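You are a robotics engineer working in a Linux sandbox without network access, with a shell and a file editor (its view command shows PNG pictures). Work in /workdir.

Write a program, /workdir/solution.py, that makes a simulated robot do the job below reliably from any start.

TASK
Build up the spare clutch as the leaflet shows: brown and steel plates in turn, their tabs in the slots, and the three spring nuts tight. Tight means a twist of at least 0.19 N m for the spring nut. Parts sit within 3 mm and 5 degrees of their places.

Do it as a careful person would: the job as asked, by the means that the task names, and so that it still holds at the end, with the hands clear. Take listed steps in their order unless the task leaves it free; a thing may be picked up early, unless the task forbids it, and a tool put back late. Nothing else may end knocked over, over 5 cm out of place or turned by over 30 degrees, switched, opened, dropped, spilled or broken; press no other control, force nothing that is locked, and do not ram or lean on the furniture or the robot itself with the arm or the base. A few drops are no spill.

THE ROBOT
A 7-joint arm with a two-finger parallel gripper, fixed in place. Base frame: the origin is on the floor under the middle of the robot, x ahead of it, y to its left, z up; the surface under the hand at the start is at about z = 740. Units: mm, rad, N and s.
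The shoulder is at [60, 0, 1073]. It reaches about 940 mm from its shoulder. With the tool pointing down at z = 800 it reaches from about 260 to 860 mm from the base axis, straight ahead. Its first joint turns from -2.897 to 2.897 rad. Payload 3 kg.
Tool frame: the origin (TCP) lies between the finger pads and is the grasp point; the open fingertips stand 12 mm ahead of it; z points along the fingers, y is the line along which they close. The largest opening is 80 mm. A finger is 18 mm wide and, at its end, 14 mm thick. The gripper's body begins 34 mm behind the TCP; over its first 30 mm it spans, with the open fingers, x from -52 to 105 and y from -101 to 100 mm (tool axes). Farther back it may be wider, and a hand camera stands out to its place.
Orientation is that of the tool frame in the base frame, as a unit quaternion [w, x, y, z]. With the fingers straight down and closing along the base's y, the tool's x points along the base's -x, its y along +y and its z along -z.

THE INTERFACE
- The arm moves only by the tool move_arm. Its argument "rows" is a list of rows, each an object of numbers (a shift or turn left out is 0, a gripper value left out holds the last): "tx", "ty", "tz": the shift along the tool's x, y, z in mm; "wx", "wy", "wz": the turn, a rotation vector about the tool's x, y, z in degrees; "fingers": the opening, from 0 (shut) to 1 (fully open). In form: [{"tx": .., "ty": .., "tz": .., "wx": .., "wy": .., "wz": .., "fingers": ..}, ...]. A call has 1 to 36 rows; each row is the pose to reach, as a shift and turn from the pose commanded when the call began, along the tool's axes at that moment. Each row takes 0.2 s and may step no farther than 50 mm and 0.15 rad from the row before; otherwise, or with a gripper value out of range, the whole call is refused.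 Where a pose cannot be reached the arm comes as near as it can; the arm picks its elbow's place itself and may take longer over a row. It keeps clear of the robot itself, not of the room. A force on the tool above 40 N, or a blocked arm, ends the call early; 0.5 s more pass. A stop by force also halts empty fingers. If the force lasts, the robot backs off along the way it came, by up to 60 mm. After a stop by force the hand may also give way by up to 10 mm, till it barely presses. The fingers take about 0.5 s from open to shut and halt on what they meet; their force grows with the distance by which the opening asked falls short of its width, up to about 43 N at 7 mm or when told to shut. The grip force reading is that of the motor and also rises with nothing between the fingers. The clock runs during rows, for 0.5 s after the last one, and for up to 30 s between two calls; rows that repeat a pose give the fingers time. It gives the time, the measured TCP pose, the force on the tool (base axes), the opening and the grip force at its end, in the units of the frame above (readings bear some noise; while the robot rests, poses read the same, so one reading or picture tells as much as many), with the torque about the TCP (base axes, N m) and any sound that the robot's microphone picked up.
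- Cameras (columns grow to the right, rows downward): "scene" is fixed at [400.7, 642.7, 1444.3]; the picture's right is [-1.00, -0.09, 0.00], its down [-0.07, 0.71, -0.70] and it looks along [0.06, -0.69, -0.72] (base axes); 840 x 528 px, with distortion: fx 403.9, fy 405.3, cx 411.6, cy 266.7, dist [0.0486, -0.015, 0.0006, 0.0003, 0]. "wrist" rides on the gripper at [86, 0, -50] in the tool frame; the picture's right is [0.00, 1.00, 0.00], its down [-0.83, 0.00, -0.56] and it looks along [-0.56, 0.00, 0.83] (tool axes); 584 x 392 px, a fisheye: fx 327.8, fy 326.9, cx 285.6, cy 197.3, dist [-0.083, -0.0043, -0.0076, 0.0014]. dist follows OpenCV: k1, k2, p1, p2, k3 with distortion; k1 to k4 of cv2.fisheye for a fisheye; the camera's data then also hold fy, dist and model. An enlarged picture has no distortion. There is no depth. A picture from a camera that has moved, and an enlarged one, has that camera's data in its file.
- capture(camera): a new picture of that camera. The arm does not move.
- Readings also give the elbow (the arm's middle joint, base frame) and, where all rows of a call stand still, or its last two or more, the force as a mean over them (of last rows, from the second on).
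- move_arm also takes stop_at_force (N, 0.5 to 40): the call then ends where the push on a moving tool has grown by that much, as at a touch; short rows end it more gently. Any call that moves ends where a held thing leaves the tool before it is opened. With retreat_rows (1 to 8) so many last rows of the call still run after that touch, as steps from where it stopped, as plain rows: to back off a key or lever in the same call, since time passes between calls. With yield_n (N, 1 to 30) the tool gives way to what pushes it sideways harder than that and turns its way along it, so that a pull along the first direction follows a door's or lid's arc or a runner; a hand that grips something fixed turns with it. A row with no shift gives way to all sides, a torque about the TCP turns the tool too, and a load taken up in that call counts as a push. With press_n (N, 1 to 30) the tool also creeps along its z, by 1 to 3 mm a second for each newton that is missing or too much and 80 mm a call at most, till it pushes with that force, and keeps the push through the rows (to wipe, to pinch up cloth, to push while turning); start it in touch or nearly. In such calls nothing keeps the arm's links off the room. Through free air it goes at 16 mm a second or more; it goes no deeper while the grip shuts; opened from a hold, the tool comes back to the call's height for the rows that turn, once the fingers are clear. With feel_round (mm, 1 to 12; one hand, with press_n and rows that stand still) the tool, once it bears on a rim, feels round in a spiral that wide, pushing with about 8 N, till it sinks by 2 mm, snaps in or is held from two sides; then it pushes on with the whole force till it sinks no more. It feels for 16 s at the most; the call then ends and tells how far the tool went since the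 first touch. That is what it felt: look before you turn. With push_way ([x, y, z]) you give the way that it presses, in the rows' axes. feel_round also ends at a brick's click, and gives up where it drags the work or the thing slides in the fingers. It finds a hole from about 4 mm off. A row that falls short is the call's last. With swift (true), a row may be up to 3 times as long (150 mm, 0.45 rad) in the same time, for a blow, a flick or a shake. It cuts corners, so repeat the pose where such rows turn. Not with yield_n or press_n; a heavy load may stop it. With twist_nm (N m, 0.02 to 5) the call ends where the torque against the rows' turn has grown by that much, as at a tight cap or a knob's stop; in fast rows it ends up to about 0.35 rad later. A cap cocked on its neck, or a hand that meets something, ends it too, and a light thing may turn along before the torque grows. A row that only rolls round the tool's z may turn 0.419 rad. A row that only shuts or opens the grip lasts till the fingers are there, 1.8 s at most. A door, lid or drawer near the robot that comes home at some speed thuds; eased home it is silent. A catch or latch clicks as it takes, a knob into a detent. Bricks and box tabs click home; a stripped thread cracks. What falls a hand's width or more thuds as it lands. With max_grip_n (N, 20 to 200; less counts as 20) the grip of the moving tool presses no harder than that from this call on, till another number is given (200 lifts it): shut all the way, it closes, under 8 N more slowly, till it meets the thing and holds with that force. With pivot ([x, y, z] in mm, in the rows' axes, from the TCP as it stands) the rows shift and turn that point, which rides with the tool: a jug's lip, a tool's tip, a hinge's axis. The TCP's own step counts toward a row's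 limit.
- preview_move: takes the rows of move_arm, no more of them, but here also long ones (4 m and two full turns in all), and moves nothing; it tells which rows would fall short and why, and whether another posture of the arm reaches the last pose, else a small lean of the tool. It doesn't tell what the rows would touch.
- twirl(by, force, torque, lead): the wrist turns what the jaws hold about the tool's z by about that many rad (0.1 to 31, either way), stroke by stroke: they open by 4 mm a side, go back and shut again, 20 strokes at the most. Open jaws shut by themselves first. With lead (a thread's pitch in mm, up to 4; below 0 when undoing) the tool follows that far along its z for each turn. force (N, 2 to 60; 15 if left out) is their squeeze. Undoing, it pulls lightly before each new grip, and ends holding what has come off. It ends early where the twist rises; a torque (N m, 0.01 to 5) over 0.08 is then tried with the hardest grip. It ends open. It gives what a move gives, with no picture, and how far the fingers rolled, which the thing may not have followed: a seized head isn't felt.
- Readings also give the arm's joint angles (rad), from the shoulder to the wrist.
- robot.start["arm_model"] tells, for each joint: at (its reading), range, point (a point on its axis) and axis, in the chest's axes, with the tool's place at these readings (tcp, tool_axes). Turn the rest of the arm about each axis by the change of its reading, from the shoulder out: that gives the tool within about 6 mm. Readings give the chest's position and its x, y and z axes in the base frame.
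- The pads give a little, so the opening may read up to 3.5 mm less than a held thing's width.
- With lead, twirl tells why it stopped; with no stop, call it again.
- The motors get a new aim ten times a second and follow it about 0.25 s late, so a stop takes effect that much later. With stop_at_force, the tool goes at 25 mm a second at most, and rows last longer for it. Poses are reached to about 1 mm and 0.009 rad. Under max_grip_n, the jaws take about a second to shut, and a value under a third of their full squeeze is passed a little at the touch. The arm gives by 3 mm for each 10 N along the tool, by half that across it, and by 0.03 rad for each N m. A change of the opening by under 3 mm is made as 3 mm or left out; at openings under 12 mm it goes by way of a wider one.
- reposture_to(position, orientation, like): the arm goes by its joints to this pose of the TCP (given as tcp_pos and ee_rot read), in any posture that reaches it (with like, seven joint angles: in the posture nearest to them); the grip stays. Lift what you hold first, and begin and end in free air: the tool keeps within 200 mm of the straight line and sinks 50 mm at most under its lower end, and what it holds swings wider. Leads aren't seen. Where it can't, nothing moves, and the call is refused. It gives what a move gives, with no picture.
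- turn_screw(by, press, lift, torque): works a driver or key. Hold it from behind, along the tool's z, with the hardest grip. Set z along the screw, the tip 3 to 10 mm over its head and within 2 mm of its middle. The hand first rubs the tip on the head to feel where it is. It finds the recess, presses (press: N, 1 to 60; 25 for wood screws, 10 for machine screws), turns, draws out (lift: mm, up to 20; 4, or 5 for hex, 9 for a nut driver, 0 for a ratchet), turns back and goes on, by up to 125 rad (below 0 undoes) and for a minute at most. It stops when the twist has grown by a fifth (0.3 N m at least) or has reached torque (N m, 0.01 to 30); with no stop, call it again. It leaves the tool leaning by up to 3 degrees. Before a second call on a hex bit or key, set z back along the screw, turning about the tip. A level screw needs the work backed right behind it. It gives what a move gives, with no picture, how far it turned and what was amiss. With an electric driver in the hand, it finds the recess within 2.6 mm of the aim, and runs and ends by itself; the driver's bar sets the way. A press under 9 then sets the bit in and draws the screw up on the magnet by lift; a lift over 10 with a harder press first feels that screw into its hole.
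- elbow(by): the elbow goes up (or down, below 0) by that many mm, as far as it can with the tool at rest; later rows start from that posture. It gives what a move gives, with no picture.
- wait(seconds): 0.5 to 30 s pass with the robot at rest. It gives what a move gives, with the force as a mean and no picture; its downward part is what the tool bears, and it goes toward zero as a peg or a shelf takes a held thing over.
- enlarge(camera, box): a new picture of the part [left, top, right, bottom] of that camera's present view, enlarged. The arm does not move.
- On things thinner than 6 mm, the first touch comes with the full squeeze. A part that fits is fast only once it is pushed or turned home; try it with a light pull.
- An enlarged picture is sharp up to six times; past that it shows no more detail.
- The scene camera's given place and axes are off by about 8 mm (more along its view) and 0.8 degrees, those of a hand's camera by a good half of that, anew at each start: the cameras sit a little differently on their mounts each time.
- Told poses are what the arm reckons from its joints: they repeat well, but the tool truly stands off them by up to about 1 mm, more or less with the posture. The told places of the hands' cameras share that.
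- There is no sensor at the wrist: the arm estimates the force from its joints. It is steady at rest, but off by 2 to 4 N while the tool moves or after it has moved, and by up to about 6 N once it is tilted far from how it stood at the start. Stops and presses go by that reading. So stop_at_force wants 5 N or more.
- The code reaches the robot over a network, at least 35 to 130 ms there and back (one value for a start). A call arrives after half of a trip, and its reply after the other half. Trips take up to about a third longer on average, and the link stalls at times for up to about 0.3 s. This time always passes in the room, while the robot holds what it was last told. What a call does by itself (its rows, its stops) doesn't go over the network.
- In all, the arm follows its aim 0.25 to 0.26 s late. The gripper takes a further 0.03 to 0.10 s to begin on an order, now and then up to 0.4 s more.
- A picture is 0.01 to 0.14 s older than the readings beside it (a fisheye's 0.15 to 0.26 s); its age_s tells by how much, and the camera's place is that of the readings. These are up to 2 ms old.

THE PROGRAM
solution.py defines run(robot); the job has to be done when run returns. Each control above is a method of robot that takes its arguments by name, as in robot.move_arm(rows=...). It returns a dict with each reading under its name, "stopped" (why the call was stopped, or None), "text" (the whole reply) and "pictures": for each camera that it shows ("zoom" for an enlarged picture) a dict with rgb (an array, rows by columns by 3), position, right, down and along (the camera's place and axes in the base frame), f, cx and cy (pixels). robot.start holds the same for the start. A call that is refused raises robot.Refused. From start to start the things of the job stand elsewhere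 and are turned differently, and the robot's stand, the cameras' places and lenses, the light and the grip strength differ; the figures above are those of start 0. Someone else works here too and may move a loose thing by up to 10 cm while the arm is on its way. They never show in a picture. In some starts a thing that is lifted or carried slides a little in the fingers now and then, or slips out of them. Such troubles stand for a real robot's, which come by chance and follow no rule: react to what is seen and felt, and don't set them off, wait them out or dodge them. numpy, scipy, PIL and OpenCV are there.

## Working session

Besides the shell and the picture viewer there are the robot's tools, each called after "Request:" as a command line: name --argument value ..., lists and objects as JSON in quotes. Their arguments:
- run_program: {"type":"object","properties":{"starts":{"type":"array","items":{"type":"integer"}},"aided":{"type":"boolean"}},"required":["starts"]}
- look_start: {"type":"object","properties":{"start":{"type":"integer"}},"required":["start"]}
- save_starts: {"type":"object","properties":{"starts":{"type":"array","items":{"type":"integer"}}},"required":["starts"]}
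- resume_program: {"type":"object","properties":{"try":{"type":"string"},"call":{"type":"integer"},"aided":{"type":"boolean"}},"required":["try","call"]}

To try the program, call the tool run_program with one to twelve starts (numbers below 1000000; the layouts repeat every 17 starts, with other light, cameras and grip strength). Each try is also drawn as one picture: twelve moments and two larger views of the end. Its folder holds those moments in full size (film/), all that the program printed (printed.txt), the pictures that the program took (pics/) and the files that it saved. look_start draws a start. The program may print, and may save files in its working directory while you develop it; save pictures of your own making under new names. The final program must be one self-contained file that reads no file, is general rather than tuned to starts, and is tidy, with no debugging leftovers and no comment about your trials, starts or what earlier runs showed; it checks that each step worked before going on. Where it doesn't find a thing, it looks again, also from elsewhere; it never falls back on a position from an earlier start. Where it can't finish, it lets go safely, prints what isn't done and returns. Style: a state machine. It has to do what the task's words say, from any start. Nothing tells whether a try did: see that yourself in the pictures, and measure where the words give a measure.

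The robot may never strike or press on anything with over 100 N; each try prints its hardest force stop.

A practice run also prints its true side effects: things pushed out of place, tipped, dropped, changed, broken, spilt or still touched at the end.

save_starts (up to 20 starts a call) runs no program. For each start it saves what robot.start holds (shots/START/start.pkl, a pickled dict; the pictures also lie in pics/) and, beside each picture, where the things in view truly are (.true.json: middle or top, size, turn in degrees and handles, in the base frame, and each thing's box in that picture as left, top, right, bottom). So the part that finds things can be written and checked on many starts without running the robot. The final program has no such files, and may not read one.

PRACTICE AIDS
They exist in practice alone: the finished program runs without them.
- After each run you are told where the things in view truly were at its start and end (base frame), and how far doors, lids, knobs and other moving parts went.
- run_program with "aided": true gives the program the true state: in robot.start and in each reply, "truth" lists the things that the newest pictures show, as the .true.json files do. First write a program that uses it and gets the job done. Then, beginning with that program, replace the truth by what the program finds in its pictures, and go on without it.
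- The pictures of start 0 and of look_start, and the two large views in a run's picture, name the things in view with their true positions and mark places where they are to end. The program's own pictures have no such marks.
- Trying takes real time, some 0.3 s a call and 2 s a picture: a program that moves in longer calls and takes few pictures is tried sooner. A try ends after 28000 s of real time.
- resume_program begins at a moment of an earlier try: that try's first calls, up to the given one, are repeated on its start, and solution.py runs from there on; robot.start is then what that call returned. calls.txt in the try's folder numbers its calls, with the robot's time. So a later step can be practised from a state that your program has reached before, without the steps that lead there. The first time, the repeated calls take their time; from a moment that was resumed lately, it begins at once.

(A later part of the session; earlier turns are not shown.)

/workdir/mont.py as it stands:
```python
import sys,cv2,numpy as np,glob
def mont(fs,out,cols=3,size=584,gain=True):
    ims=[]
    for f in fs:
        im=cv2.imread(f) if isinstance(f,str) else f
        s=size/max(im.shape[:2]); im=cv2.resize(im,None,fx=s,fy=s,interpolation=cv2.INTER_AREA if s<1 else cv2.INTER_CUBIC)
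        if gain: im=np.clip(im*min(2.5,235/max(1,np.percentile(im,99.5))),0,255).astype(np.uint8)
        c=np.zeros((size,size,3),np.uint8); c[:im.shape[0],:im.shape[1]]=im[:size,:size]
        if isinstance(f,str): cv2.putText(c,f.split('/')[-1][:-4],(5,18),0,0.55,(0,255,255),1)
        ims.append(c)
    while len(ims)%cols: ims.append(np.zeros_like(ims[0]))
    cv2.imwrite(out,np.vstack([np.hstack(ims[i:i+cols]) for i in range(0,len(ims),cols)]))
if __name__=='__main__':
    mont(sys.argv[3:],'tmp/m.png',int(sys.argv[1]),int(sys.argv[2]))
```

```bash
cd /workdir && cat src/90_job* && cat show.py
```

```text
# ----------------------------------------------------------------------------------------------
# The job, as a state machine: each state is a method that gives the next state
# ----------------------------------------------------------------------------------------------

MOST_SETBACKS = 10      # in any one step of the leaflet
MOST_TRIES = 14         # picks or rounds of screwing in any one step


class Job:
    def __init__(self, robot):
        self.bench = Bench(robot)
        self.part = None                # the loose part that is being dealt with
        self.plan = None                # the grip on it and the tool's pose for that
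        self.snug = self.tight = 0      # how many nuts are screwed down by hand, and how many tightened
        self.home = None                # the pose at which the nut driver lay before it was taken
        self.places = []                # lists of points still to be searched for a missing part
        self.lost = []                  # parts that were not where they were thought to be
        self.setback, self.failed = None, None
        self.counts = collections.Counter()

    @property
    def step(self):
        """The part that is to be fitted next, at its seat; after the last one, the nut driver."""
        return (STEPS + [Thing(DRIVER, self.home)])[len(self.bench.fitted)]

    def count(self, what):
        """Counts an event of the present step, and tells how often it has happened."""
        key = what, len(self.bench.fitted), self.snug, self.tight
        self.counts[key] += 1
        return self.counts[key]

    def run(self):
        state = self.calibrate
        state = resume(self, state)  # DEV
        while state is not None:
            trace(self, state)  # DEV
            try:
                inject(self, state)  # DEV
                state = state()
            except (Setback, self.bench.robot.Refused, ValueError, cv2.error) as setback:
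                if not isinstance(setback, (Setback, self.bench.robot.Refused)): import traceback; print('CRASH', traceback.format_exc())  # DEV
                print("Setback: %s." % setback)
                if state == self.give_up:
                    return
                if state != self.recover:
                    self.setback, self.failed = setback, state
                state = self.recover if self.count("setback") <= MOST_SETBACKS else self.give_up

    def calibrate(self):
        calibrate_eye(self.bench, first_sight(self.bench))
        return self.map

    def map(self):
        map_bench(self.bench)
        return self.survey

    def survey(self):
        """Looks over both boards and round them for all loose things."""
        bench = self.bench
        plates = look_over(bench, lattice(bench, bench.plate_board.position, (-75, 75)))
        springs = look_over(bench, lattice(bench, bench.spring_board.position, (-175, 0, 175)))
        bench.plate_board, bench.spring_board = (
            Thing(board.shape, refine(board.shape, views, board.frame, (3, 3, 1, 0.1, 0.1, 1), (3, 2, 1.5, 1, 0.7, 0.5))[0])
            for board, views in ((bench.plate_board, plates), (bench.spring_board, springs)))
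        bench.loose = []
        take_stock(bench, plates + springs, self.phantoms())
        return self.choose

    def phantoms(self):
        """What was twice taken for a part at the same place, and was none."""
        return [a for a, b in itertools.combinations(self.lost, 2) if np.linalg.norm(a.position - b.position) < 8]

    def rummage(self):
        """Looks in and on the basket for what is missing."""
        bench = self.bench
        for shape in set(missing(bench)) - {DRIVER}:
            part = rummage(bench, shape, self.phantoms())
            if part and shape is self.step.shape and as_fitted(bench, self.step, part.frame) and self.count("found") < 3:
                self.places = []
                return self.check
            bench.loose += [part] * bool(part)
        return self.search

    def search(self):
        """Looks at the next of the places where a missing part may be."""
        if not self.places or not set(missing(self.bench)) - ({DRIVER} - {self.step.shape}):
            self.places = []
            return self.choose
        take_stock(self.bench, look_over(self.bench, self.places.pop(0)), self.phantoms())
        return self.search

    def widen_search(self):
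        """Tries in turn the boards, and the basket with the whole table."""
        bench = self.bench
        attempt = self.count("search")
        if attempt > 4:
            return self.give_up
        if attempt % 2:
            return self.survey
        rows = [[apply(bench.table.frame, (x, y, 0)) for x in np.arange(80 - bench.table.half[0], 150, 150)]
                for y in np.arange(90 - bench.table.half[1], bench.table.half[1], 165)]
        self.places = [a + b[::-1] for a, b in zip(rows[::2], rows[1::2] + [[]])]
        return self.rummage

    def choose(self):
        bench = self.bench
        if sum(part.shape is NUT for part in bench.fitted) > self.snug:
            return self.screw
        parts = [part for part in bench.loose if part.shape is self.step.shape]
        if not parts:
            return self.widen_search
        self.part = min(parts, key=lambda part: flat_distance(part.position, bench.basket.position))
        return self.inspect

    def inspect(self):
        bench = self.bench
        if self.count("try") > MOST_TRIES:
            return self.give_up
        part = inspect(bench, self.part)
        bench.loose[bench.loose.index(self.part)] = self.part = part
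        return self.plan_driver if part.shape is DRIVER else self.plan_part

    def plan_part(self):
        bench, part = self.bench, self.part
        others = [other for other in bench.loose if other is not part and other.shape is not DRIVER]
        for other in others:
            if lies_on(other, part):
                self.part = other
                return self.inspect
        self.plan = plan_to_fit(bench, part, self.step) if part.shape is self.step.shape else None
        if self.plan:
            return self.pick_to_fit
        self.plan = plan_to_lay(bench, part, tilt_of(part.frame) - 25)
        if self.plan:
            return self.pick_to_park
        # It cannot be set right from where it lies: it is carried or pushed elsewhere, the one way if not the other.
        ways = [(plan_to_lay, self.pick_to_park), (plan_nudge, self.nudge)]
        for plan, state in ways[::-1 if is_small(part.shape) and self.count("shift") % 3 == 0 else 1]:
            self.plan = plan(bench, part)
            if self.plan:
                return state
        raise Lost("there is no way to take the %s" % part.shape.name)

    def nudge(self):
        index = self.bench.loose.index(self.part)
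        self.bench.loose[index] = self.part = nudge(self.bench, self.part, *self.plan)
        return self.inspect

    def pick_to_fit(self):
        pick(self.bench, self.part, *self.plan)
        return self.fit

    def pick_to_park(self):
        pick(self.bench, self.part, *self.plan)
        return self.park

    def park(self):
        self.part = park(self.bench)
        return self.inspect if self.part.shape is self.step.shape else self.choose

    def fit(self):
        return self.check if bring_to_seat(self.bench, self.step) else self.park

    def check(self):
        part = check_seated(self.bench, self.step)
        if part is None:
            raise Setback("the %s is not in its seat" % self.step.shape.name)
        self.bench.fitted.append(part)
        print("Part %d of %d is in its seat: the %s." % (len(self.bench.fitted), len(STEPS), part.shape.name))
        return self.choose

    def screw(self):
        bench, arm = self.bench, self.bench.arm
        if self.count("try") > MOST_TRIES:
            return self.give_up
        height, corner = sight_nut(bench, self.snug)
        seated = height < NUT_SEAT + 0.8
        grip_nut(bench, self.snug, height, corner, 60 if seated else STROKE / 2)
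        if not seated:
            run_down(arm, 4)
        elif snug(arm):
            self.snug += 1
        arm.fingers(NUT_OPENING)
        lift_off(bench, 20)
        return self.choose

    def plan_driver(self):
        if self.tight == len(STUDS):
            off, askew = misfit(DRIVER, self.home, self.part.frame)
            print('      driver off %.1f askew %.1f' % (off, askew))  # DEV
            if off < 35 and askew < 20:
                return self.finish
        self.plan = plan_pick(self.bench, self.part, [(0.0, grip) for grip in grips_of(DRIVER)], lambda grip: 0.0)
        if self.plan is None:
            raise Lost("there is no way to take the nut driver")
        return self.pick_driver

    def pick_driver(self):
        """Takes the driver for use or, if it cannot be gripped well where it lies, to lay it in its place."""
        grip, tool = self.plan
        pick(self.bench, self.part, grip, tool)
        if self.home is None:
            self.home = self.part.frame
        usable = grip.slant < 60 and math.dist(grip.tool[:3, 3], HANDLE_GRIP * UP) < 5
        return self.right_driver if usable and self.tight < len(STUDS) else self.lay_driver

    def right_driver(self):
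        right_driver(self.bench)
        return self.tighten

    def tighten(self):
        bench, attempt = self.bench, self.count("socket")
        if attempt > MOST_TRIES:
            return self.give_up
        idle = hover_socket(bench, self.tight)
        set_socket(bench, nut_top(bench, self.tight) + polar(0.6 * (attempt > 2), 137 * attempt))
        twist = drive(bench, idle)
        if twist > TIGHT_TWIST:
            self.tight += 1
            print("Nut %d of %d is tight, at %.2f N m." % (self.tight, len(STUDS), twist))
        return self.tighten if self.tight < len(STUDS) else self.lay_driver

    def lay_driver(self):
        self.part = lay_driver(self.bench, self.home)
        return self.inspect

    def recover(self):
        """Gets the hand clear after a setback, and decides where to take up the work."""
        bench, arm = self.bench, self.bench.arm
        arm.wait()
        if self.failed in (self.calibrate, self.map):
            return self.failed
        if self.failed == self.screw:
            arm.fingers(NUT_OPENING)
        dropped = bench.held is not None and not holds(bench)
        if dropped:
            where, bench.held = apply(arm.pose, bench.held.position), None
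        bench.unwind(100)
        lowest = apply(arm.pose, bench.carried_points())[:, 2].min()
        lift_off(bench, max(5.0, bench.table.height + BASKET_FLOOR + STUD_TOP + 18 - lowest))
        if isinstance(self.setback, BasketLost):
            if bench.held is not None and bench.held.shape in RINGS + (COVER,):
                park(bench)
            find_basket_again(bench)
        if bench.held is not None and bench.held.shape is DRIVER:
            if self.failed != self.tighten:
                return self.lay_driver
            return self.right_driver if isinstance(self.setback, DriverAskew) else self.tighten
        if bench.held is not None:
            return self.fit if self.failed in (self.pick_to_fit, self.fit) and self.count("refit") % 3 else self.park
        if isinstance(self.setback, Lost):
            bench.loose.remove(self.part)
            self.lost.append(self.part)
            where = self.part.position
        elif self.failed == self.check:
            where = bench.basket.position
        elif not dropped:
            return self.choose
        self.places = [lattice(bench, where, (-45, 45)), lattice(bench, where, (-150, 0, 150))]
        return self.rummage if flat_distance(where, bench.basket.position) < 110 else self.search

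    def finish(self):
        lift_off(self.bench, 120)
        print("The clutch is built and its three nuts are tight; the nut driver is back in its place.")

    def give_up(self):
        bench = self.bench
        left = [step.shape.name for step in STEPS[len(bench.fitted):]]
        print("Not done: %d of 3 nuts are tight; still to be fitted: %s.%s" % (
            self.tight, ", ".join(left) or "nothing", "" if self.home is None else " The nut driver may be out of place."))
        with contextlib.suppress(Setback, bench.robot.Refused):
            if holds(bench) and bench.held.shape is DRIVER:
                lay_driver(bench, self.home)
            elif holds(bench):
                park(bench)
        if holds(bench):
            bench.arm.feel(raised(bench.arm.pose, bench.table.height - bench.arm.position[2]), TOUCH, 4.0)
        let_go(bench)


def run(robot):
    robot = Dev(robot)  # DEV
    try:  # DEV
        Job(robot).run()
    finally:  # DEV
        robot.save()  # DEV
# python3 show.py RUN COLS SIZE fit#... | vN ; draws logged fits
from dev import *
import sys
def load_log(run):
    f=sorted(glob.glob(f'/workdir/runs/{run}*/log.pkl'))[-1]; return pickle.load(open(f,'rb'))
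def view(L,i):
    d=L['views'][i]; v=S.View(dict(d['lens'],rgb=cv2.imdecode(d['jpg'],1)[...,::-1]),d['camera'],d['tool'],d['gap'],d['cast']); v.number=i; return v
SHAPES={x.name:x for x in list(S.LOOKS)+[S.BASKET,S.LEAFLET,S.PLATE_BOARD,S.SPRING_BOARD]}
def bench_at(L,k):
    st=L['states'][k]; b=S.Bench.__new__(S.Bench); un=lambda t: t and S.Thing(SHAPES[t[0]],t[1])
    b.arm=S.Arm.__new__(S.Arm); b.arm.kinematics=S.Kinematics(L['start']); b.arm.read(st['reply'])
    b.reaches,b.bearing=b.arm.kinematics.reaches,b.arm.kinematics.bearing
    b.eye=S.Eye.__new__(S.Eye); b.eye.arm=b.arm; b.eye.mount,b.eye.cast,b.eye.lens,b.eye.size=st['mount'],st['cast'],st['lens'],st['size']
    b.table=S.Table(*st['table']); b.basket,b.leaflet,b.plate_board,b.spring_board=map(un,st['fixed'])
    b.loose,b.fitted,b.held,b.held_width=list(map(un,st['loose'])),list(map(un,st['fitted'])),un(st['held']),st['held_width']
    part=st['part'] and next((t for t in b.loose if np.allclose(t.frame,st['part'][1])),un(st['part']))
    return b,part
def label(im,t): cv2.putText(im,t,(5,int(im.shape[0]*.06)),0,im.shape[0]/700,(0,255,255),max(1,im.shape[0]//350)); return im
if __name__=='__main__':
    L=load_log(sys.argv[1]); ims=[]
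    for a in sys.argv[4:]:
        if a[0]=='v':
            r=[int(x) for x in a[1:].split('-')]
            ims+=[label(bgr(view(L,i)),'v%d'%i) for i in range(r[0],r[-1]+1)]; continue
        tag,nums,name,frame,q,pts=L['fits'][int(a)]
        for i,P in zip(nums,pts):
            v=view(L,i); im=bgr(v)
            for p in v.project(P): cv2.circle(im,(int(p[0]*8),int(p[1]*8)),9,(0,255,255),-1,cv2.LINE_AA,3)
            ims.append(label(im,'#%s %s v%d q%.2f'%(a,tag,i,q)))
    mont(ims,'tmp/m.png',int(sys.argv[2]),int(sys.argv[3]),gain=False)
```

```bash
cd /workdir && ls runs | tail -20 && cat runs/047_start147/printed.txt && ls runs/047_start147 runs/048_start147 && ls runs/047_start147/pics | wc -l && cat dev.py | head -40 && cat mk.py && cat build.py
```

```text
044_start116
045_start106
046_start136
046_start137
046_start138
046_start140
046_start144
046_start145
046_start149
046_start150
046_start151
046_start152
047_start139
047_start141
047_start142
047_start143
047_start146
047_start147
047_start148
048_start147
Setback: the arm stopped on its way: stopped in row 19: the held thing left the tool; the commanded pose is now the measured one.
Not done: 0 of 3 nuts are tight; still to be fitted: pusher, brown plate, steel plate, brown plate, steel plate, brown plate, pressure plate, spring, spring, spring, nut, nut, nut.
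runs/047_start147:
calls.txt
film
film.png
pics
printed.txt
solution.py

runs/048_start147:
calls.txt
film
film.png
log.pkl
pics
printed.txt
solution.py
164
import pickle,numpy as np,cv2,time,build
from scipy.spatial.transform import Rotation
from mont import mont
from truth import truth
np.set_printoptions(precision=2,suppress=True,linewidth=200)
S=build.load()
def toolpose(r):
    w,x,y,z=r['ee_rot']; return S.pose(r['tcp_pos'],Rotation.from_quat([x,y,z,w]).as_matrix())
def views_of(path,mount=None,kinds=('zoom',)):
    st,L=pickle.load(open(path,'rb')); last=st; V=[]
    if mount is None: mount=S.inverse(toolpose(st))@S.camera_pose(st['pictures']['wrist'])
    for n,kw,r in L:
        if isinstance(r,dict) and 'tcp_pos' in r: last=r
        if n in('enlarge','capture'):
            for k,p in r['pictures'].items():
                if k in kinds:
                    T=toolpose(last); V.append(S.View(p,T@mount,T,last['finger_gap']))
    return st,V,mount
def bgr(v): 
    im=v.rgb[...,::-1]; return np.ascontiguousarray(np.clip(im*min(2.5,235/max(1,np.percentile(im,99.5))),0,255).astype(np.uint8))
def draw(v,items,scale=1,cover=None):
    im=cv2.resize(bgr(v),None,fx=scale,fy=scale,interpolation=cv2.INTER_CUBIC)
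    for k,(shape,frame) in enumerate(items):
        p,d=S.visible_edges(shape,frame,v,cover)
        for q in (v.project(p)+0.5)*scale-0.5:
            cv2.circle(im,(int(q[0]*8),int(q[1]*8)),7,[(0,255,255),(255,0,255),(0,255,0),(255,255,0)][k%4],-1,cv2.LINE_AA,3)
    return im
def fmt(F): return '%s tilt %.2f yaw %.2f'%(F[:3,3],S.tilt_of(F),S.heading(F[:3,0]))
import json,glob,os
def run_views(folder,mount=None,gap=80,kind='zoom'):
    """views from a run's pics folder"""
    def pic(f):
        p=json.load(open(f)); p['rgb']=cv2.imread(f[:-5]+'.png')[...,::-1].copy(); return p
    n=int(folder.rstrip('/').split('start')[-1])
    st=pickle.load(open(f'/workdir/shots/{n%17}/start.pkl','rb'))
    nominal=S.inverse(toolpose(st))@S.camera_pose(st['pictures']['wrist'])
    V={}
    for f in sorted(glob.glob(folder+f'/pics/*_{kind}.json')):
        p=pic(f); T=S.camera_pose(p)@S.inverse(nominal)
        V[int(os.path.basename(f)[:3])]=S.View(p,T@(nominal if mount is None else mount),T,gap)
# python3 mk.py [RUN STATE [to]] [+extra.py] : dev build, resuming at a logged state
import sys,pickle,base64,glob,build
a=[x for x in sys.argv[1:] if x[0]!='+']; src=build.source()
if a:
    d=sorted(glob.glob(f'runs/{a[0]}*'))[-1]; L=pickle.load(open(d+'/log.pkl','rb')); st=L['states'][int(a[1])]
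    src+='import base64\nRESUME = pickle.loads(base64.b64decode(%r))\n'%base64.b64encode(pickle.dumps(dict(state=st,start=L['start'],to=a[2] if len(a)>2 else None))).decode()
    print('resume',d.split('/')[-1],'call',st['call'],st['state'])
for x in sys.argv[1:]:
    if x[0]=='+': src+='\n'+open(x[1:]).read()
open('solution.py','w').write(src); compile(src,'solution.py','exec'); print(src.count('\n'),'lines')
import sys,glob,re
def source(upto='99'):
    return ''.join(open(f).read() for f in sorted(glob.glob('/workdir/src/*.py')) if f.split('/')[-1][:2]<=upto)
def load(upto='99'):
    import types
    m=types.ModuleType('sol'); sys.modules['sol']=m; src=source(upto); open('/workdir/tmp/sol_src.py','w').write(src)
    exec(compile(src,'/workdir/tmp/sol_src.py','exec'),m.__dict__); return m
def final():
    src=''.join(l for l in source('94').splitlines(True) if not l.rstrip().endswith('# DEV'))
    return src.replace('        Job(robot).run()','    Job(robot).run()').rstrip()+'\n'
if __name__=='__main__':
    if sys.argv[1:]==['final']: src=final()
    else:
        src=source(sys.argv[1] if len(sys.argv)>1 else '99')
        for f in sys.argv[2:]: src+='\n\n'+open(f).read()
    open('/workdir/solution.py','w').write(src); compile(src,'solution.py','exec'); print(len(src.split('\n')),'lines')
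```

```bash
cd /workdir && cat src/80_hands* && cat src/55_terrain*
```

```text
# ----------------------------------------------------------------------------------------------
# Handling the parts
# ----------------------------------------------------------------------------------------------

HARD_GRIP, SOFT_GRIP = 200, 20
TOUCH = 7.0             # the force that counts as a touch, N
SEEMS_FARTHER = {PUSHER: 0.4, SPRING: 1.0, NUT: 0.9}    # their rounded edges make these look a little smaller, mm


class Lost(Setback):
    """A loose part is not where it was thought to be."""


class BasketLost(Setback):
    """The basket is not where it was thought to be."""


class DriverAskew(Setback):
    """The nut driver does not hang in the fingers as it was thought to."""


def misfit(shape, a, b):
    """How far apart two poses of a shape are, in mm and in degrees, turns that don't matter left out."""
    angle = angle_between(a[:3, 2], b[:3, 2])
    if shape in RINGS or shape is COVER:
        angle = max(angle, abs(wrap(heading((inverse(a) @ b)[:3, 0]), GRIP_SYMMETRY[shape])))
    return np.linalg.norm(a[:3, 3] - b[:3, 3]), angle


def inspect(bench, part):
    """Looks closely at a loose part from two sides, and gives it with the pose at which it lies."""
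    shape, terrain, frame = part.shape, bench.terrain(part), part.frame
    radius, distance, slant = (26, 150, 28) if is_small(shape) else (135, 260, 15) if shape is DRIVER else (78, 200, 20)
    for _ in range(3):
        aim, views = frame[:3, 3], []
        ground = np.r_[aim[:2], min(aim[2], terrain.height(aim + polar(LOOKS[shape].radii[0], 45)))]
        for _ in range(2):
            views.append(bench.look(aim, radius, distance, slant, avoid=[view.eye for view in views], target=part))
        frame, quality = identify(shape, views, ground, 14, terrain.buries, frame)
        debug('inspect', views, [(shape, frame)], quality, terrain.buries)  # DEV
        if quality < LEAST_QUALITY:
            break
        if math.dist(frame[:3, 3], aim) < 9:
            return Thing(shape, frame)
    raise Lost("the %s is not where it was" % shape.name)


def squared(hold):
    """A part's pose in the tool's frame, once the pads have centred it and set its axis square."""
    axis = hold[:3, 2]
    endwise = abs(axis[1]) > 0.7
    rotation = turn_onto(axis, unit(axis * (not endwise, endwise, not endwise))) @ hold[:3, :3]
    return pose(hold[:3, 3] * (1, endwise, 1), rotation)


def pick(bench, part, grip, tool):
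    """Takes the part, after a last look from just above it."""
    arm, shape, terrain = bench.arm, part.shape, bench.terrain(part)
    bench.travel(raised(tool, 35), grip.opening)
    view = bench.eye.zoom(part.position, shape.radius + 12)
    frame, quality = refine(shape, [view], part.frame, (1, 1, 0.5, 1, 1, 1), cover=terrain.buries)
    debug('pregrasp', [view], [(shape, frame)], quality, terrain.buries)  # DEV
    if quality < 0.8 * LEAST_QUALITY or misfit(shape, frame, part.frame)[0] > 3:
        raise Lost("the %s has moved" % shape.name)
    tool = shifted(tool, frame[:3, 3] - part.position)
    part_frame = pose(frame[:3, 3], part.frame[:3, :3])
    arm.go(raised(tool, 22))
    flush = shape in RINGS and apply(grip.tool, FINGERTIP * UP)[2] > 0
    arm.feel(raised(tool, -3.0 * flush), TOUCH)
    if arm.position[2] > tool[2, 3] + (4.5 if shape in (COVER, DRIVER) else 2.5):
        raise Lost("the fingers met something on their way to the %s" % shape.name)
    arm.fingers(0, max_grip_n=SOFT_GRIP if shape is SPRING else HARD_GRIP)
    print('   grip', shape.name, 'gap', arm.gap, 'of', grip.width, 'slant', round(grip.slant), 'tilt', round(angle_between(tool[:3, 2], -UP)), 'short', round(arm.position[2] - tool[2, 3], 1))  # DEV
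    if not -3.5 < arm.gap - grip.width < 2.0:
        arm.fingers(grip.opening)
        raise Lost("the fingers missed the %s" % shape.name)
    bench.loose.remove(part)
    hold = inverse(arm.pose) @ part_frame
    bench.held, bench.held_width = Thing(shape, squared(hold) if is_small(shape) else hold), grip.width
    lift_off(bench, 30)
    if not holds(bench):
        raise Setback("the %s did not come with the fingers" % shape.name)


def lift_off(bench, height):
    bench.arm.go(raised(bench.arm.pose, height), stride=15.0)


def holds(bench):
    return bench.held is not None and bench.arm.gap > bench.held_width - 4.0


def find_in_fingers(shape, view, expected, cover):
    """A held part's pose in the picture, though it may have slid or swung between the pads, and the fit's quality."""
    axes, small = view.tool[:3, :3], is_small(shape)
    # The pads keep a small part square, and a spring's outline does not tell how it has swung between them.
    slack = (2, 1, 2, 0.1, 0.1, 0.1) if shape is SPRING else (2, 1, 2, 1, 6, 1) if small else (2, 1, 2, 3, 6, 3)
    frame, quality = refine(shape, [view], expected, slack, cover=cover, axes=axes)
    if small and quality < 0.78:
        across = np.cross(axes[:, 1], unit(expected[:3, 3] - view.eye))
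        guess, merit = max((refine(shape, [view], shifted(expected, slide * across), slack, (0.7, 0.5, 0.3, 0.2), cover, axes)
                            for slide in np.arange(-2.4, 6.5, 0.8)), key=lambda fit: fit[1])
        if merit > quality + 0.04:
            frame, quality = guess, merit
    if quality < 0.65:
        pad = view.tool @ pose(6 * UP)
        frames = [pad @ pose((0, 0, slide), turn(y=swing)) @ inverse(pad) @ expected for slide in (0, -4, 4, 8)
                  for swing in ((0,) if shape is SPRING else (0, -8, 8, -16, 16, -26, 26, -38, 38))]
        for _, guess in search(shape, view, frames, 12, 0.4 if small else 0.8, 6):
            guess, merit = refine(shape, [view], guess, slack, cover=cover, axes=axes)
            aside = axes[:, 1] @ (guess - expected)[:3, 3]
            if merit > quality + 0.05 and abs(aside) < (2.0 if small else 15.0):
                frame, quality = guess, merit
    return frame, quality


def sight_held(bench):
    """Measures how the part lies in the fingers. Gives the picture."""
    arm, shape = bench.arm, bench.held.shape
    if not holds(bench):
        raise Setback("the %s slipped out of the fingers" % shape.name)
    expected, cover = arm.pose @ bench.held.frame, within([bench.basket])
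    view = bench.eye.zoom(expected[:3, 3], shape.radius + 14)
    if len(visible_edges(shape, expected, view, cover)[0]) < 0.6 * len(visible_edges(shape, expected, view)[0]):
        return view
    frame, quality = find_in_fingers(shape, view, expected, cover)
    debug('held', [view], [(shape, frame)], quality, cover)  # DEV
    if quality < LEAST_QUALITY:
        raise Setback("the %s is not to be made out in the fingers" % shape.name)
    if is_small(shape):
        # One picture tells a small part's distance poorly: unless it has slid, what was known of that counts too.
        ray = unit(expected[:3, 3] - view.eye)
        frame = shifted(frame, -SEEMS_FARTHER[shape] * ray)
        shift = (frame - expected)[:3, 3]
        if np.linalg.norm(np.cross(ray, shift)) < 0.7 and abs(ray @ shift) < 2.0:
            frame = shifted(frame, -0.6 * (ray @ shift) * ray)
    print('      moved in hand', np.round(arm.pose[:3, :3].T @ (frame - expected)[:3, 3], 2), np.round(arm.pose[:3, :3].T @ turn_vector(frame @ inverse(expected)), 1), 'gap', arm.gap)  # DEV
    bench.held = Thing(shape, inverse(arm.pose) @ frame)
    return view


def sight_basket(bench, view=None, *hiding):
    """Measures where the basket stands, as seen from where the hand is now. Gives the picture."""
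    view = view or bench.eye.zoom(apply(bench.basket.frame, 18 * UP), 66)
    held = [Thing(bench.held.shape, view.tool @ bench.held.frame)] if bench.held else []
    cover = within(bench.fitted + held + list(hiding))
    known = raised(bench.basket.frame, bench.table.height + BASKET_FLOOR - bench.basket.position[2])
    fits = [refine(BASKET, [view], frame, (2, 2, 1, 0.1, 0.1, 1), spreads, cover)
            for frame, spreads in ((bench.basket.frame, (0.7, 0.5, 0.3, 0.2)), (known, (1.5, 1.0, 0.7, 0.5, 0.3, 0.2)))]
    if max(quality for _, quality in fits) < 0.58:
        frames = [known @ pose(rotation=turn(z=yaw)) for yaw in range(-12, 13, 3)]
        fits.append(locate(BASKET, [view], frames, 20, 1.0, (3, 3, 1, 0.1, 0.1, 2), 3, cover))
    frame, quality = max(fits, key=lambda fit: fit[1] - 0.015 * min(3.0, math.dist(fit[0][:3, 3], bench.basket.position)))
    debug('basket', [view], [(BASKET, frame)], quality, cover)  # DEV
    if quality < (0.4 if held and held[0].shape is COVER else 0.5):
        raise BasketLost("the basket is not where it was")
    bench.put_basket(pose(frame[:3, 3], turn(z=heading(frame[:, 0]))))
    return view


def let_go(bench):
    """Opens the fingers and draws them straight up."""
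    bench.arm.fingers(bench.arm.gap + RELEASE + 1)
    bench.held = None
    lift_off(bench, 45)


def bring_to_seat(bench, step):
    """Puts the held part on its seat. Tells whether that can be done as it lies in the fingers."""
    arm, shape = bench.arm, step.shape
    entry = bench.terrain().lift(apply(bench.basket.frame @ step.frame, shape.skin), 4) + 2.5
    hover = STUD_TOP + (25 if shape in (SPRING, NUT) else 6) - step.skin()[:, 2].min()
    for attempt in range(7):
        _, plan = plan_seating(bench, step, bench.held.frame, bench.held_width, arm.pose if attempt else None)
        if plan is None:
            return False
        tool, drop = plan
        ready = raised(tool, max(entry, drop))
        off = np.linalg.norm(apply(ready, bench.held.position) - apply(arm.pose, bench.held.position))
        askew = np.linalg.norm(turn_vector(ready @ inverse(arm.pose)))
        print('      to seat: off %.2f askew %.2f drop %.1f entry %.1f' % (off, askew, drop, entry))  # DEV
        if attempt == 0 or askew > 8:
            bench.travel(raised(tool, hover))
            view = sight_held(bench)
            sight_basket(bench, None if is_small(shape) else view)
        elif off < 1.0 and askew < (3.0 if is_small(shape) else 1.0):
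            break
        else:
            arm.go(ready, stride=8.0)
            sight_held(bench)
    else:
        raise Setback("the %s does not stay still in the fingers" % shape.name)
    arm.go(ready, stride=8.0)
    if entry > drop:
        arm.feel(raised(tool, drop - 1.0), TOUCH)
        short = arm.position[2] - raised(tool, drop)[2, 3]
        print('      seated short by %.1f' % short, arm.force, arm.reply['stopped'] is not None)  # DEV
        # A spring that is well over its stud finds the rest of the way by itself.
        if short > (20.0 if shape is SPRING else 2.5):
            raise Setback("the %s caught on its way to its seat" % shape.name)
    let_go(bench)
    return True


def check_seated(bench, step):
    """Looks into the basket. Gives the part as it lies at its seat, or None if it doesn't."""
    shape, seat = step.shape, bench.basket.frame @ step.frame
    bench.travel(bench.viewpoint(seat[:3, 3], 170, 20, heading(-bench.arm.pose[:3, 0])))
    view = sight_basket(bench, None, Thing(shape, seat))
    seat = bench.basket.frame @ step.frame
    if is_small(shape):
        view = bench.eye.zoom(seat[:3, 3], 24)
    cover = within([bench.basket] + bench.fitted[6:])
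    frames = [seat @ pose(rotation=turn(z=spin)) for spin in (range(0, 60, 6) if shape is NUT else (0,))]
    frame = pose(seat[:3, 3], search(shape, view, frames, 2, 0.4)[0][1][:3, :3])
    frame, quality = best_fit(shape, [view], [refine(shape, [view], frame, (1, 1, 1, 2, 2, 2), cover=cover)], cover)
    debug('check', [view], [(shape, frame)], quality, cover)  # DEV
    print('      check off %.2f askew %.2f' % misfit(shape, seat, frame), (inverse(seat) @ frame)[:3, 3].round(2))  # DEV
    return as_fitted(bench, step, frame) if quality > LEAST_QUALITY else None


def as_fitted(bench, step, frame):
    """The step's part, if at this pose it lies in its seat; else None."""
    seat = bench.basket.frame @ step.frame
    off, askew = misfit(step.shape, seat, frame)
    return Thing(step.shape, frame if step.shape is NUT else seat) if off < 2.8 and askew < 5 else None


def rummage(bench, shape, phantoms):
    """Looks from three sides for a part that has fallen on the basket. Gives it, or None."""
    radius, distance = (85, 190) if is_small(shape) else (140, 260)
    views = []
    for _ in range(3):
        views.append(bench.look(bench.basket.position + 10 * UP, radius, distance, 18, avoid=[view.eye for view in views]))
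    return find_in_basket(shape, views, [bench.basket] + bench.fitted, bench.terrain(), phantoms)


def park(bench):
    """Lays the held part on a free spot. Gives it as it is expected to lie there."""
    arm = bench.arm
    bench.travel(raised(plan_parking(bench), 30))
    with contextlib.suppress(Setback):
        sight_held(bench)
    if not holds(bench):
        raise Setback("the %s slipped out of the fingers" % bench.held.shape.name)
    tool = plan_parking(bench)
    bench.travel(raised(tool, 12))
    arm.feel(raised(tool, 0.5), TOUCH)
    part = Thing(bench.held.shape, arm.pose @ bench.held.frame)
    bench.loose.append(part)
    let_go(bench)
    return part


def nudge(bench, part, first, last):
    """Pushes the part along with the shut fingers. Gives it as it is expected to lie then."""
    arm = bench.arm
    bench.travel(raised(first, 25), 0.0)
    if not arm.feel(first, TOUCH) or arm.position[2] < first[2, 3] + 2.5:
        arm.feel(last, TOUCH)
    push = (arm.position - first[:3, 3]) * (1, 1, 0)
    lift_off(bench, 40)
    return Thing(part.shape, shifted(part.frame, push))


# ----------------------------------------------------------------------------------------------
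# Keeping the hand clear
# ----------------------------------------------------------------------------------------------

def box_points(low, high, spacing):
    """Points on the faces of a box."""
    axes = [np.linspace(a, b, math.ceil((b - a) / spacing) + 1) for a, b in zip(low, high)]
    points = np.stack(np.meshgrid(*axes), axis=-1).reshape(-1, 3)
    return points[((points == low) | (points == high)).any(axis=1)]


def finger_points():
    """One finger, with y counted from its pad."""
    points = np.vstack([box_points((-9, 0, -6), (9, 14.2, FINGERTIP), 2.0), box_points((-9, 0, -34), (9, 14.2, -6), 3.5)])
    flare = np.clip(-6.0 - points[:, 2], 0.0, 19.0) / 19.0
    return points * np.c_[1 + flare / 6, 1 + flare * 0.85, np.ones(len(points))]


def body_points():
    """The hand's body, its fittings, the camera and the wrist, all with some mm to spare."""
    camera = box_points((-18, -20, -33), (18, 20, 3), 5.0) @ turn(y=-34).T + (85, 0, -56)
    wrist = [arc(radius, z, count)[:, :3] for radius, count, levels in ((50, 40, range(-100, -165, -8)),
                                                                        (100, 60, range(-150, -300, -12)))
             for z in levels]
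    return np.vstack([box_points((-23, -104, -45), (23, 104, -31), 4.0), box_points((-32, -104, -105), (32, 104, -45), 7.0),
                      box_points((-56, -20, -83), (-28, 20, -40), 4.0), box_points((28, -16, -96), (85, 16, -66), 6.0),
                      camera] + wrist)


FINGER_POINTS, BODY_POINTS = finger_points(), body_points()


@functools.lru_cache(maxsize=32)
def hand_points(gap, narrow=None):
    """The hand with its fingers at this opening, or at all openings from `narrow` to it."""
    gaps = [gap] if narrow is None else [gap, narrow]
    return np.vstack([(FINGER_POINTS + (0, value / 2, 0)) * (1, side, 1) for value in gaps for side in (1, -1)]
                     + [BODY_POINTS])


HAND_CORNERS = hand_points(0.0)[spatial.ConvexHull(hand_points(0.0)).vertices]


class Terrain:
    """The height of everything over the table, in cells of a millimetre, with walls at its back and
    sides. Whatever is above it can rise straight up."""

    MARGINS = (0, 1, 2, 4, 8, 16)
    WALL_HEIGHT = 3000.0

    def __init__(self, table, things):
        self.frame = table.frame @ pose((-table.half[0] - 60, -table.half[1], 0))
        heights = np.full((int(2 * table.half[0]) + 60, int(2 * table.half[1])), table.height, np.float32)
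        self.layers = [heights]
        for thing in things:
            points = thing.skin()
            np.maximum.at(heights, self.cells(points), points[:, 2].astype(np.float32))
        for step in np.diff(self.MARGINS):
            self.layers.append(cv2.dilate(self.layers[-1], disc(step)))
        for margin, layer in zip(self.MARGINS, self.layers):
            wall = 9 - margin // 2      # thinner on the way than at a goal, which the arm reaches only nearly
            layer[-wall:] = layer[:, :wall] = layer[:, -wall:] = self.WALL_HEIGHT

    def cells(self, points):
        local = np.rint((points - self.frame[:3, 3]) @ self.frame[:3, :2]).astype(int)
        return tuple(np.moveaxis(np.clip(local, 0, np.array(self.layers[0].shape) - 1), -1, 0))

    def height(self, points, margin=0):
        """The highest thing within the margin of each point."""
        return self.layers[self.MARGINS.index(margin)][self.cells(np.asarray(points))]

    def buries(self, points):
        return points[..., 2] < self.height(points) - 0.8

    def lift(self, points, margin=0):
        """How far the points have to rise to be above everything within the margin."""
        return float((self.height(points, margin) - points[:, 2]).max())

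    def room(self, points, above=0.6):
        """How far these points could all move sideways without touching anything; -1 if they do touch."""
        cells, room = self.cells(points), -1
        for margin, layer in zip(self.MARGINS, self.layers):
            if (points[:, 2] < layer[cells] + above).any():
                break
            room = margin
        return room

    def in_sight(self, eye, points):
        """The share of the points that nothing hides from the eye."""
        rays = points[:, None] + unit(eye - points)[:, None] * np.arange(2.0, 130.0, 2.0)[:, None]
        return 1.0 - self.buries(rays).any(axis=1).mean()

    def level_spots(self, radius, step=15):
        """Points round which the ground is level for this radius."""
        kernel = disc(math.ceil(radius / step))
        heights = self.layers[self.MARGINS.index(8)][::step, ::step]
        rows, columns = np.nonzero(cv2.dilate(heights, kernel) - cv2.erode(heights, kernel) < 1.5)
        points = apply(self.frame, np.c_[step * rows, step * columns, np.zeros(len(rows))])
        return np.c_[points[:, :2], self.height(points)]


@functools.lru_cache(maxsize=4)
def terrain_of(table, *things):
    return Terrain(table, things)
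```

```bash
cd /workdir && cut -c1-200 runs/047_start147/calls.txt | sed -n 150,420p | awk '{print}' | cut -c1-130 | head -150; grep -n "STATE\|state\|Setback" runs/048_start147/printed.txt | head -30; head -40 runs/048_start147/printed.txt
```

```text
150 418.8 s move_arm
151 418.9 s enlarge
152 424.8 s move_arm
153 424.9 s enlarge
154 426.5 s move_arm
155 429.7 s move_arm
156 431.1 s move_arm
157 432.8 s move_arm
158 437.4 s move_arm
159 437.5 s enlarge
160 439.9 s move_arm
161 442.2 s move_arm
162 443.6 s move_arm
163 445.6 s move_arm
164 448.4 s move_arm
165 448.4 s enlarge
166 452.6 s move_arm
167 452.7 s enlarge
168 459.9 s move_arm
169 459.9 s enlarge
170 461.8 s move_arm
171 464.9 s move_arm
172 466.3 s move_arm
173 468.1 s move_arm
174 470.9 s move_arm
175 471.0 s enlarge
176 473.4 s move_arm
177 475.5 s move_arm
178 476.9 s move_arm
179 478.8 s move_arm
180 481.6 s move_arm
181 481.7 s enlarge
182 485.9 s move_arm
183 485.9 s enlarge
184 493.9 s move_arm
185 493.9 s enlarge
186 495.5 s move_arm
187 498.9 s move_arm
188 500.6 s move_arm
189 502.4 s move_arm
190 505.1 s move_arm
191 505.2 s enlarge
192 507.6 s move_arm
193 509.8 s move_arm
194 511.1 s move_arm
195 513.0 s move_arm
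196 515.9 s move_arm
197 515.9 s enlarge
198 520.1 s move_arm
199 520.2 s enlarge
200 527.6 s move_arm
201 527.7 s enlarge
202 529.3 s move_arm
203 532.6 s move_arm
204 534.0 s move_arm
205 535.7 s move_arm
206 538.7 s move_arm
207 538.8 s enlarge
208 541.2 s move_arm
209 543.4 s move_arm
210 544.8 s move_arm
211 546.7 s move_arm
212 549.5 s move_arm
213 549.6 s enlarge
214 553.8 s move_arm
215 553.8 s enlarge
216 561.3 s move_arm
217 561.3 s enlarge
218 562.9 s move_arm
219 566.3 s move_arm
220 567.6 s move_arm
221 569.4 s move_arm
222 572.4 s move_arm
223 572.4 s enlarge
224 574.8 s move_arm
225 577.0 s move_arm
226 578.3 s move_arm
227 580.3 s move_arm
228 583.1 s move_arm
229 583.2 s enlarge
230 587.4 s move_arm
231 587.5 s enlarge
232 594.9 s move_arm
233 594.9 s enlarge
234 596.5 s move_arm
235 599.9 s move_arm
236 601.2 s move_arm
237 603.0 s move_arm
238 606.0 s move_arm
239 606.0 s enlarge
240 608.4 s move_arm
241 610.6 s move_arm
242 611.9 s move_arm
243 613.9 s move_arm
244 616.7 s move_arm
245 616.8 s enlarge
246 621.0 s move_arm
247 621.0 s enlarge
248 628.3 s move_arm
249 628.3 s enlarge
250 629.9 s move_arm
251 633.2 s move_arm
252 634.6 s move_arm
253 636.4 s move_arm
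254 639.1 s move_arm
255 639.2 s enlarge
256 641.6 s move_arm
257 643.8 s move_arm
258 645.1 s move_arm
259 647.1 s move_arm
260 649.9 s move_arm
261 650.0 s enlarge
262 654.1 s move_arm
263 654.2 s enlarge
264 661.3 s move_arm
265 661.4 s enlarge
266 663.0 s move_arm
267 666.3 s move_arm
268 667.7 s move_arm
269 669.5 s move_arm
270 672.4 s move_arm
271 672.5 s enlarge
272 674.9 s move_arm
273 677.0 s move_arm
274 678.4 s move_arm
275 680.4 s move_arm
276 681.7 s move_arm
277 683.7 s move_arm
190:Setback: the spring has moved.
[0] calibrate step 0 call 0 t 0 cpu 1
calib [ 89.86   0.05 -61.22] [ 0.01 -0.23 -0.23] [583.09 -44.51 784.18] 81.33719036736669 [0.21 0.2  0.24 0.58]
[1] map step 0 call 12 t 24 cpu 5
map [336.07 589.9 ] [580.95 249.82 749.37] 0.6951439309218125 [ 614.06 -316.22  749.26] 0.7047428099033727 [808.41   0.4  740.04] 0.826648018443749
[2] survey step 0 call 18 t 34 cpu 8
   stock nut (496,-352,760/87) pres(756,-349,754/16) brow(636,337,756/0) brow(527,161,757/0) brow(689,-393,757/0) stee(493,303,757/0) stee(670,195,755/1) push(598,-453,759/7) spri(668,-247,757/1) spri(443,-322,747/82) spri(538,-347,758/2) nut(773,-460,741/5) nut(558,-293,748/2) nut(546,-415,749/0)
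[4] inspect step 0 call 45 t 95 cpu 41
    #0 inspect pusher v24 q 0.61 [ 598.  -453.3  759.7] tilt 0.7 yaw -0.0 err [-0.3 -0.6  1. ] tilt 0 yaw -125.0
[5] plan_part step 0 call 49 t 136 cpu 42
[6] pick_to_fit step 0 call 49 t 136 cpu 47
    #1 pregrasp pusher v25 q 0.77 [ 598.2 -453.3  759.3] tilt 0.3 yaw -0.0 err [-0.  -0.6  0.6] tilt 0 yaw -125.0
   grip pusher gap 14.8 of 16.0 slant 0 tilt 1 short 0.1
[7] fit step 0 call 55 t 155 cpu 47
      to seat: off 408.46 askew 6.38 drop 0.0 entry 7.5
    #2 held pusher v26 q 0.84 [583.7 -44.9 846.1] tilt 0.8 yaw 6.1 err [ 0.5 -0.1 -0.6] tilt 1 yaw -119.0
      moved in hand [-0.07 -0.14  0.1 ] [-0.2 -0.6 -0. ] gap 14.8
    #3 basket basket v27 q 0.69 [583.1 -44.4 784.1] tilt 0.1 yaw 81.4 err [ 0.1 -0.4  0.1] tilt 0 yaw -99.0
      to seat: off 44.27 askew 0.84 drop 0.0 entry 7.5
    #4 held pusher v28 q 0.87 [584.1 -45.3 802.4] tilt 0.3 yaw 6.6 err [-0.1 -0.5 -0.4] tilt 0 yaw -118.0
      moved in hand [-0.01  0.01 -0.01] [-0.1 -0.1 -0. ] gap 14.8
      to seat: off 1.12 askew 0.36 drop 0.0 entry 7.5
    #5 held pusher v29 q 0.86 [583.2 -44.1 802.2] tilt 0.3 yaw 6.6 err [ 0.  -0.4 -0.5] tilt 0 yaw -118.0
      moved in hand [ 0.04  0.01 -0.01] [-0.2  0.1 -0. ] gap 14.8
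      to seat: off 0.47 askew 0.40 drop 0.0 entry 7.5
      seated short by -0.3 [-1.9  0.5  3.2] False
[8] check step 0 call 66 t 171 cpu 48
    #6 basket basket v30 q 0.69 [583.  -44.7 784.4] tilt 0.1 yaw 81.4 err [ 0.  -0.7  0.4] tilt 0 yaw -99.0
    #7 check pusher v31 q 0.78 [583.3 -44.8 794.6] tilt 0.4 yaw 81.4 err [ 0.5 -1.  -0.1] tilt 0 yaw -119.0
      check off 0.48 askew 0.43 [-0.01 -0.31 -0.37]
Part 1 of 13 is in its seat: the pusher.
[10] inspect step 1 call 69 t 173 cpu 48
    #8 inspect brown plate v33 q 0.81 [528.2 160.9 756.7] tilt 0.1 yaw 43.6 err [ 0.2 -0.1  0.2] tilt 0 yaw -77.0
[11] plan_part step 1 call 73 t 183 cpu 49
[12] pick_to_fit step 1 call 73 t 183 cpu 51
    #9 pregrasp brown plate v34 q 0.80 [528.3 160.6 756.8] tilt 0.2 yaw 43.7 err [ 0.3 -0.3  0.3] tilt 0 yaw -77.0
   grip brown plate gap 14.1 of 14.299999999999997 slant 0 tilt 0 short -0.3
[13] fit step 1 call 79 t 196 cpu 51
      to seat: off 213.73 askew 82.28 drop 23.4 entry 21.4
    #10 held brown plate v35 q 0.77 [583.7 -45.9 837. ] tilt 0.2 yaw -38.3 err [-0.2 -0.9 -0.6] tilt 0 yaw -159.0
      moved in hand [-0.22 -0.49  0.26] [-0.3  0.2 -0.2] gap 14.1
```

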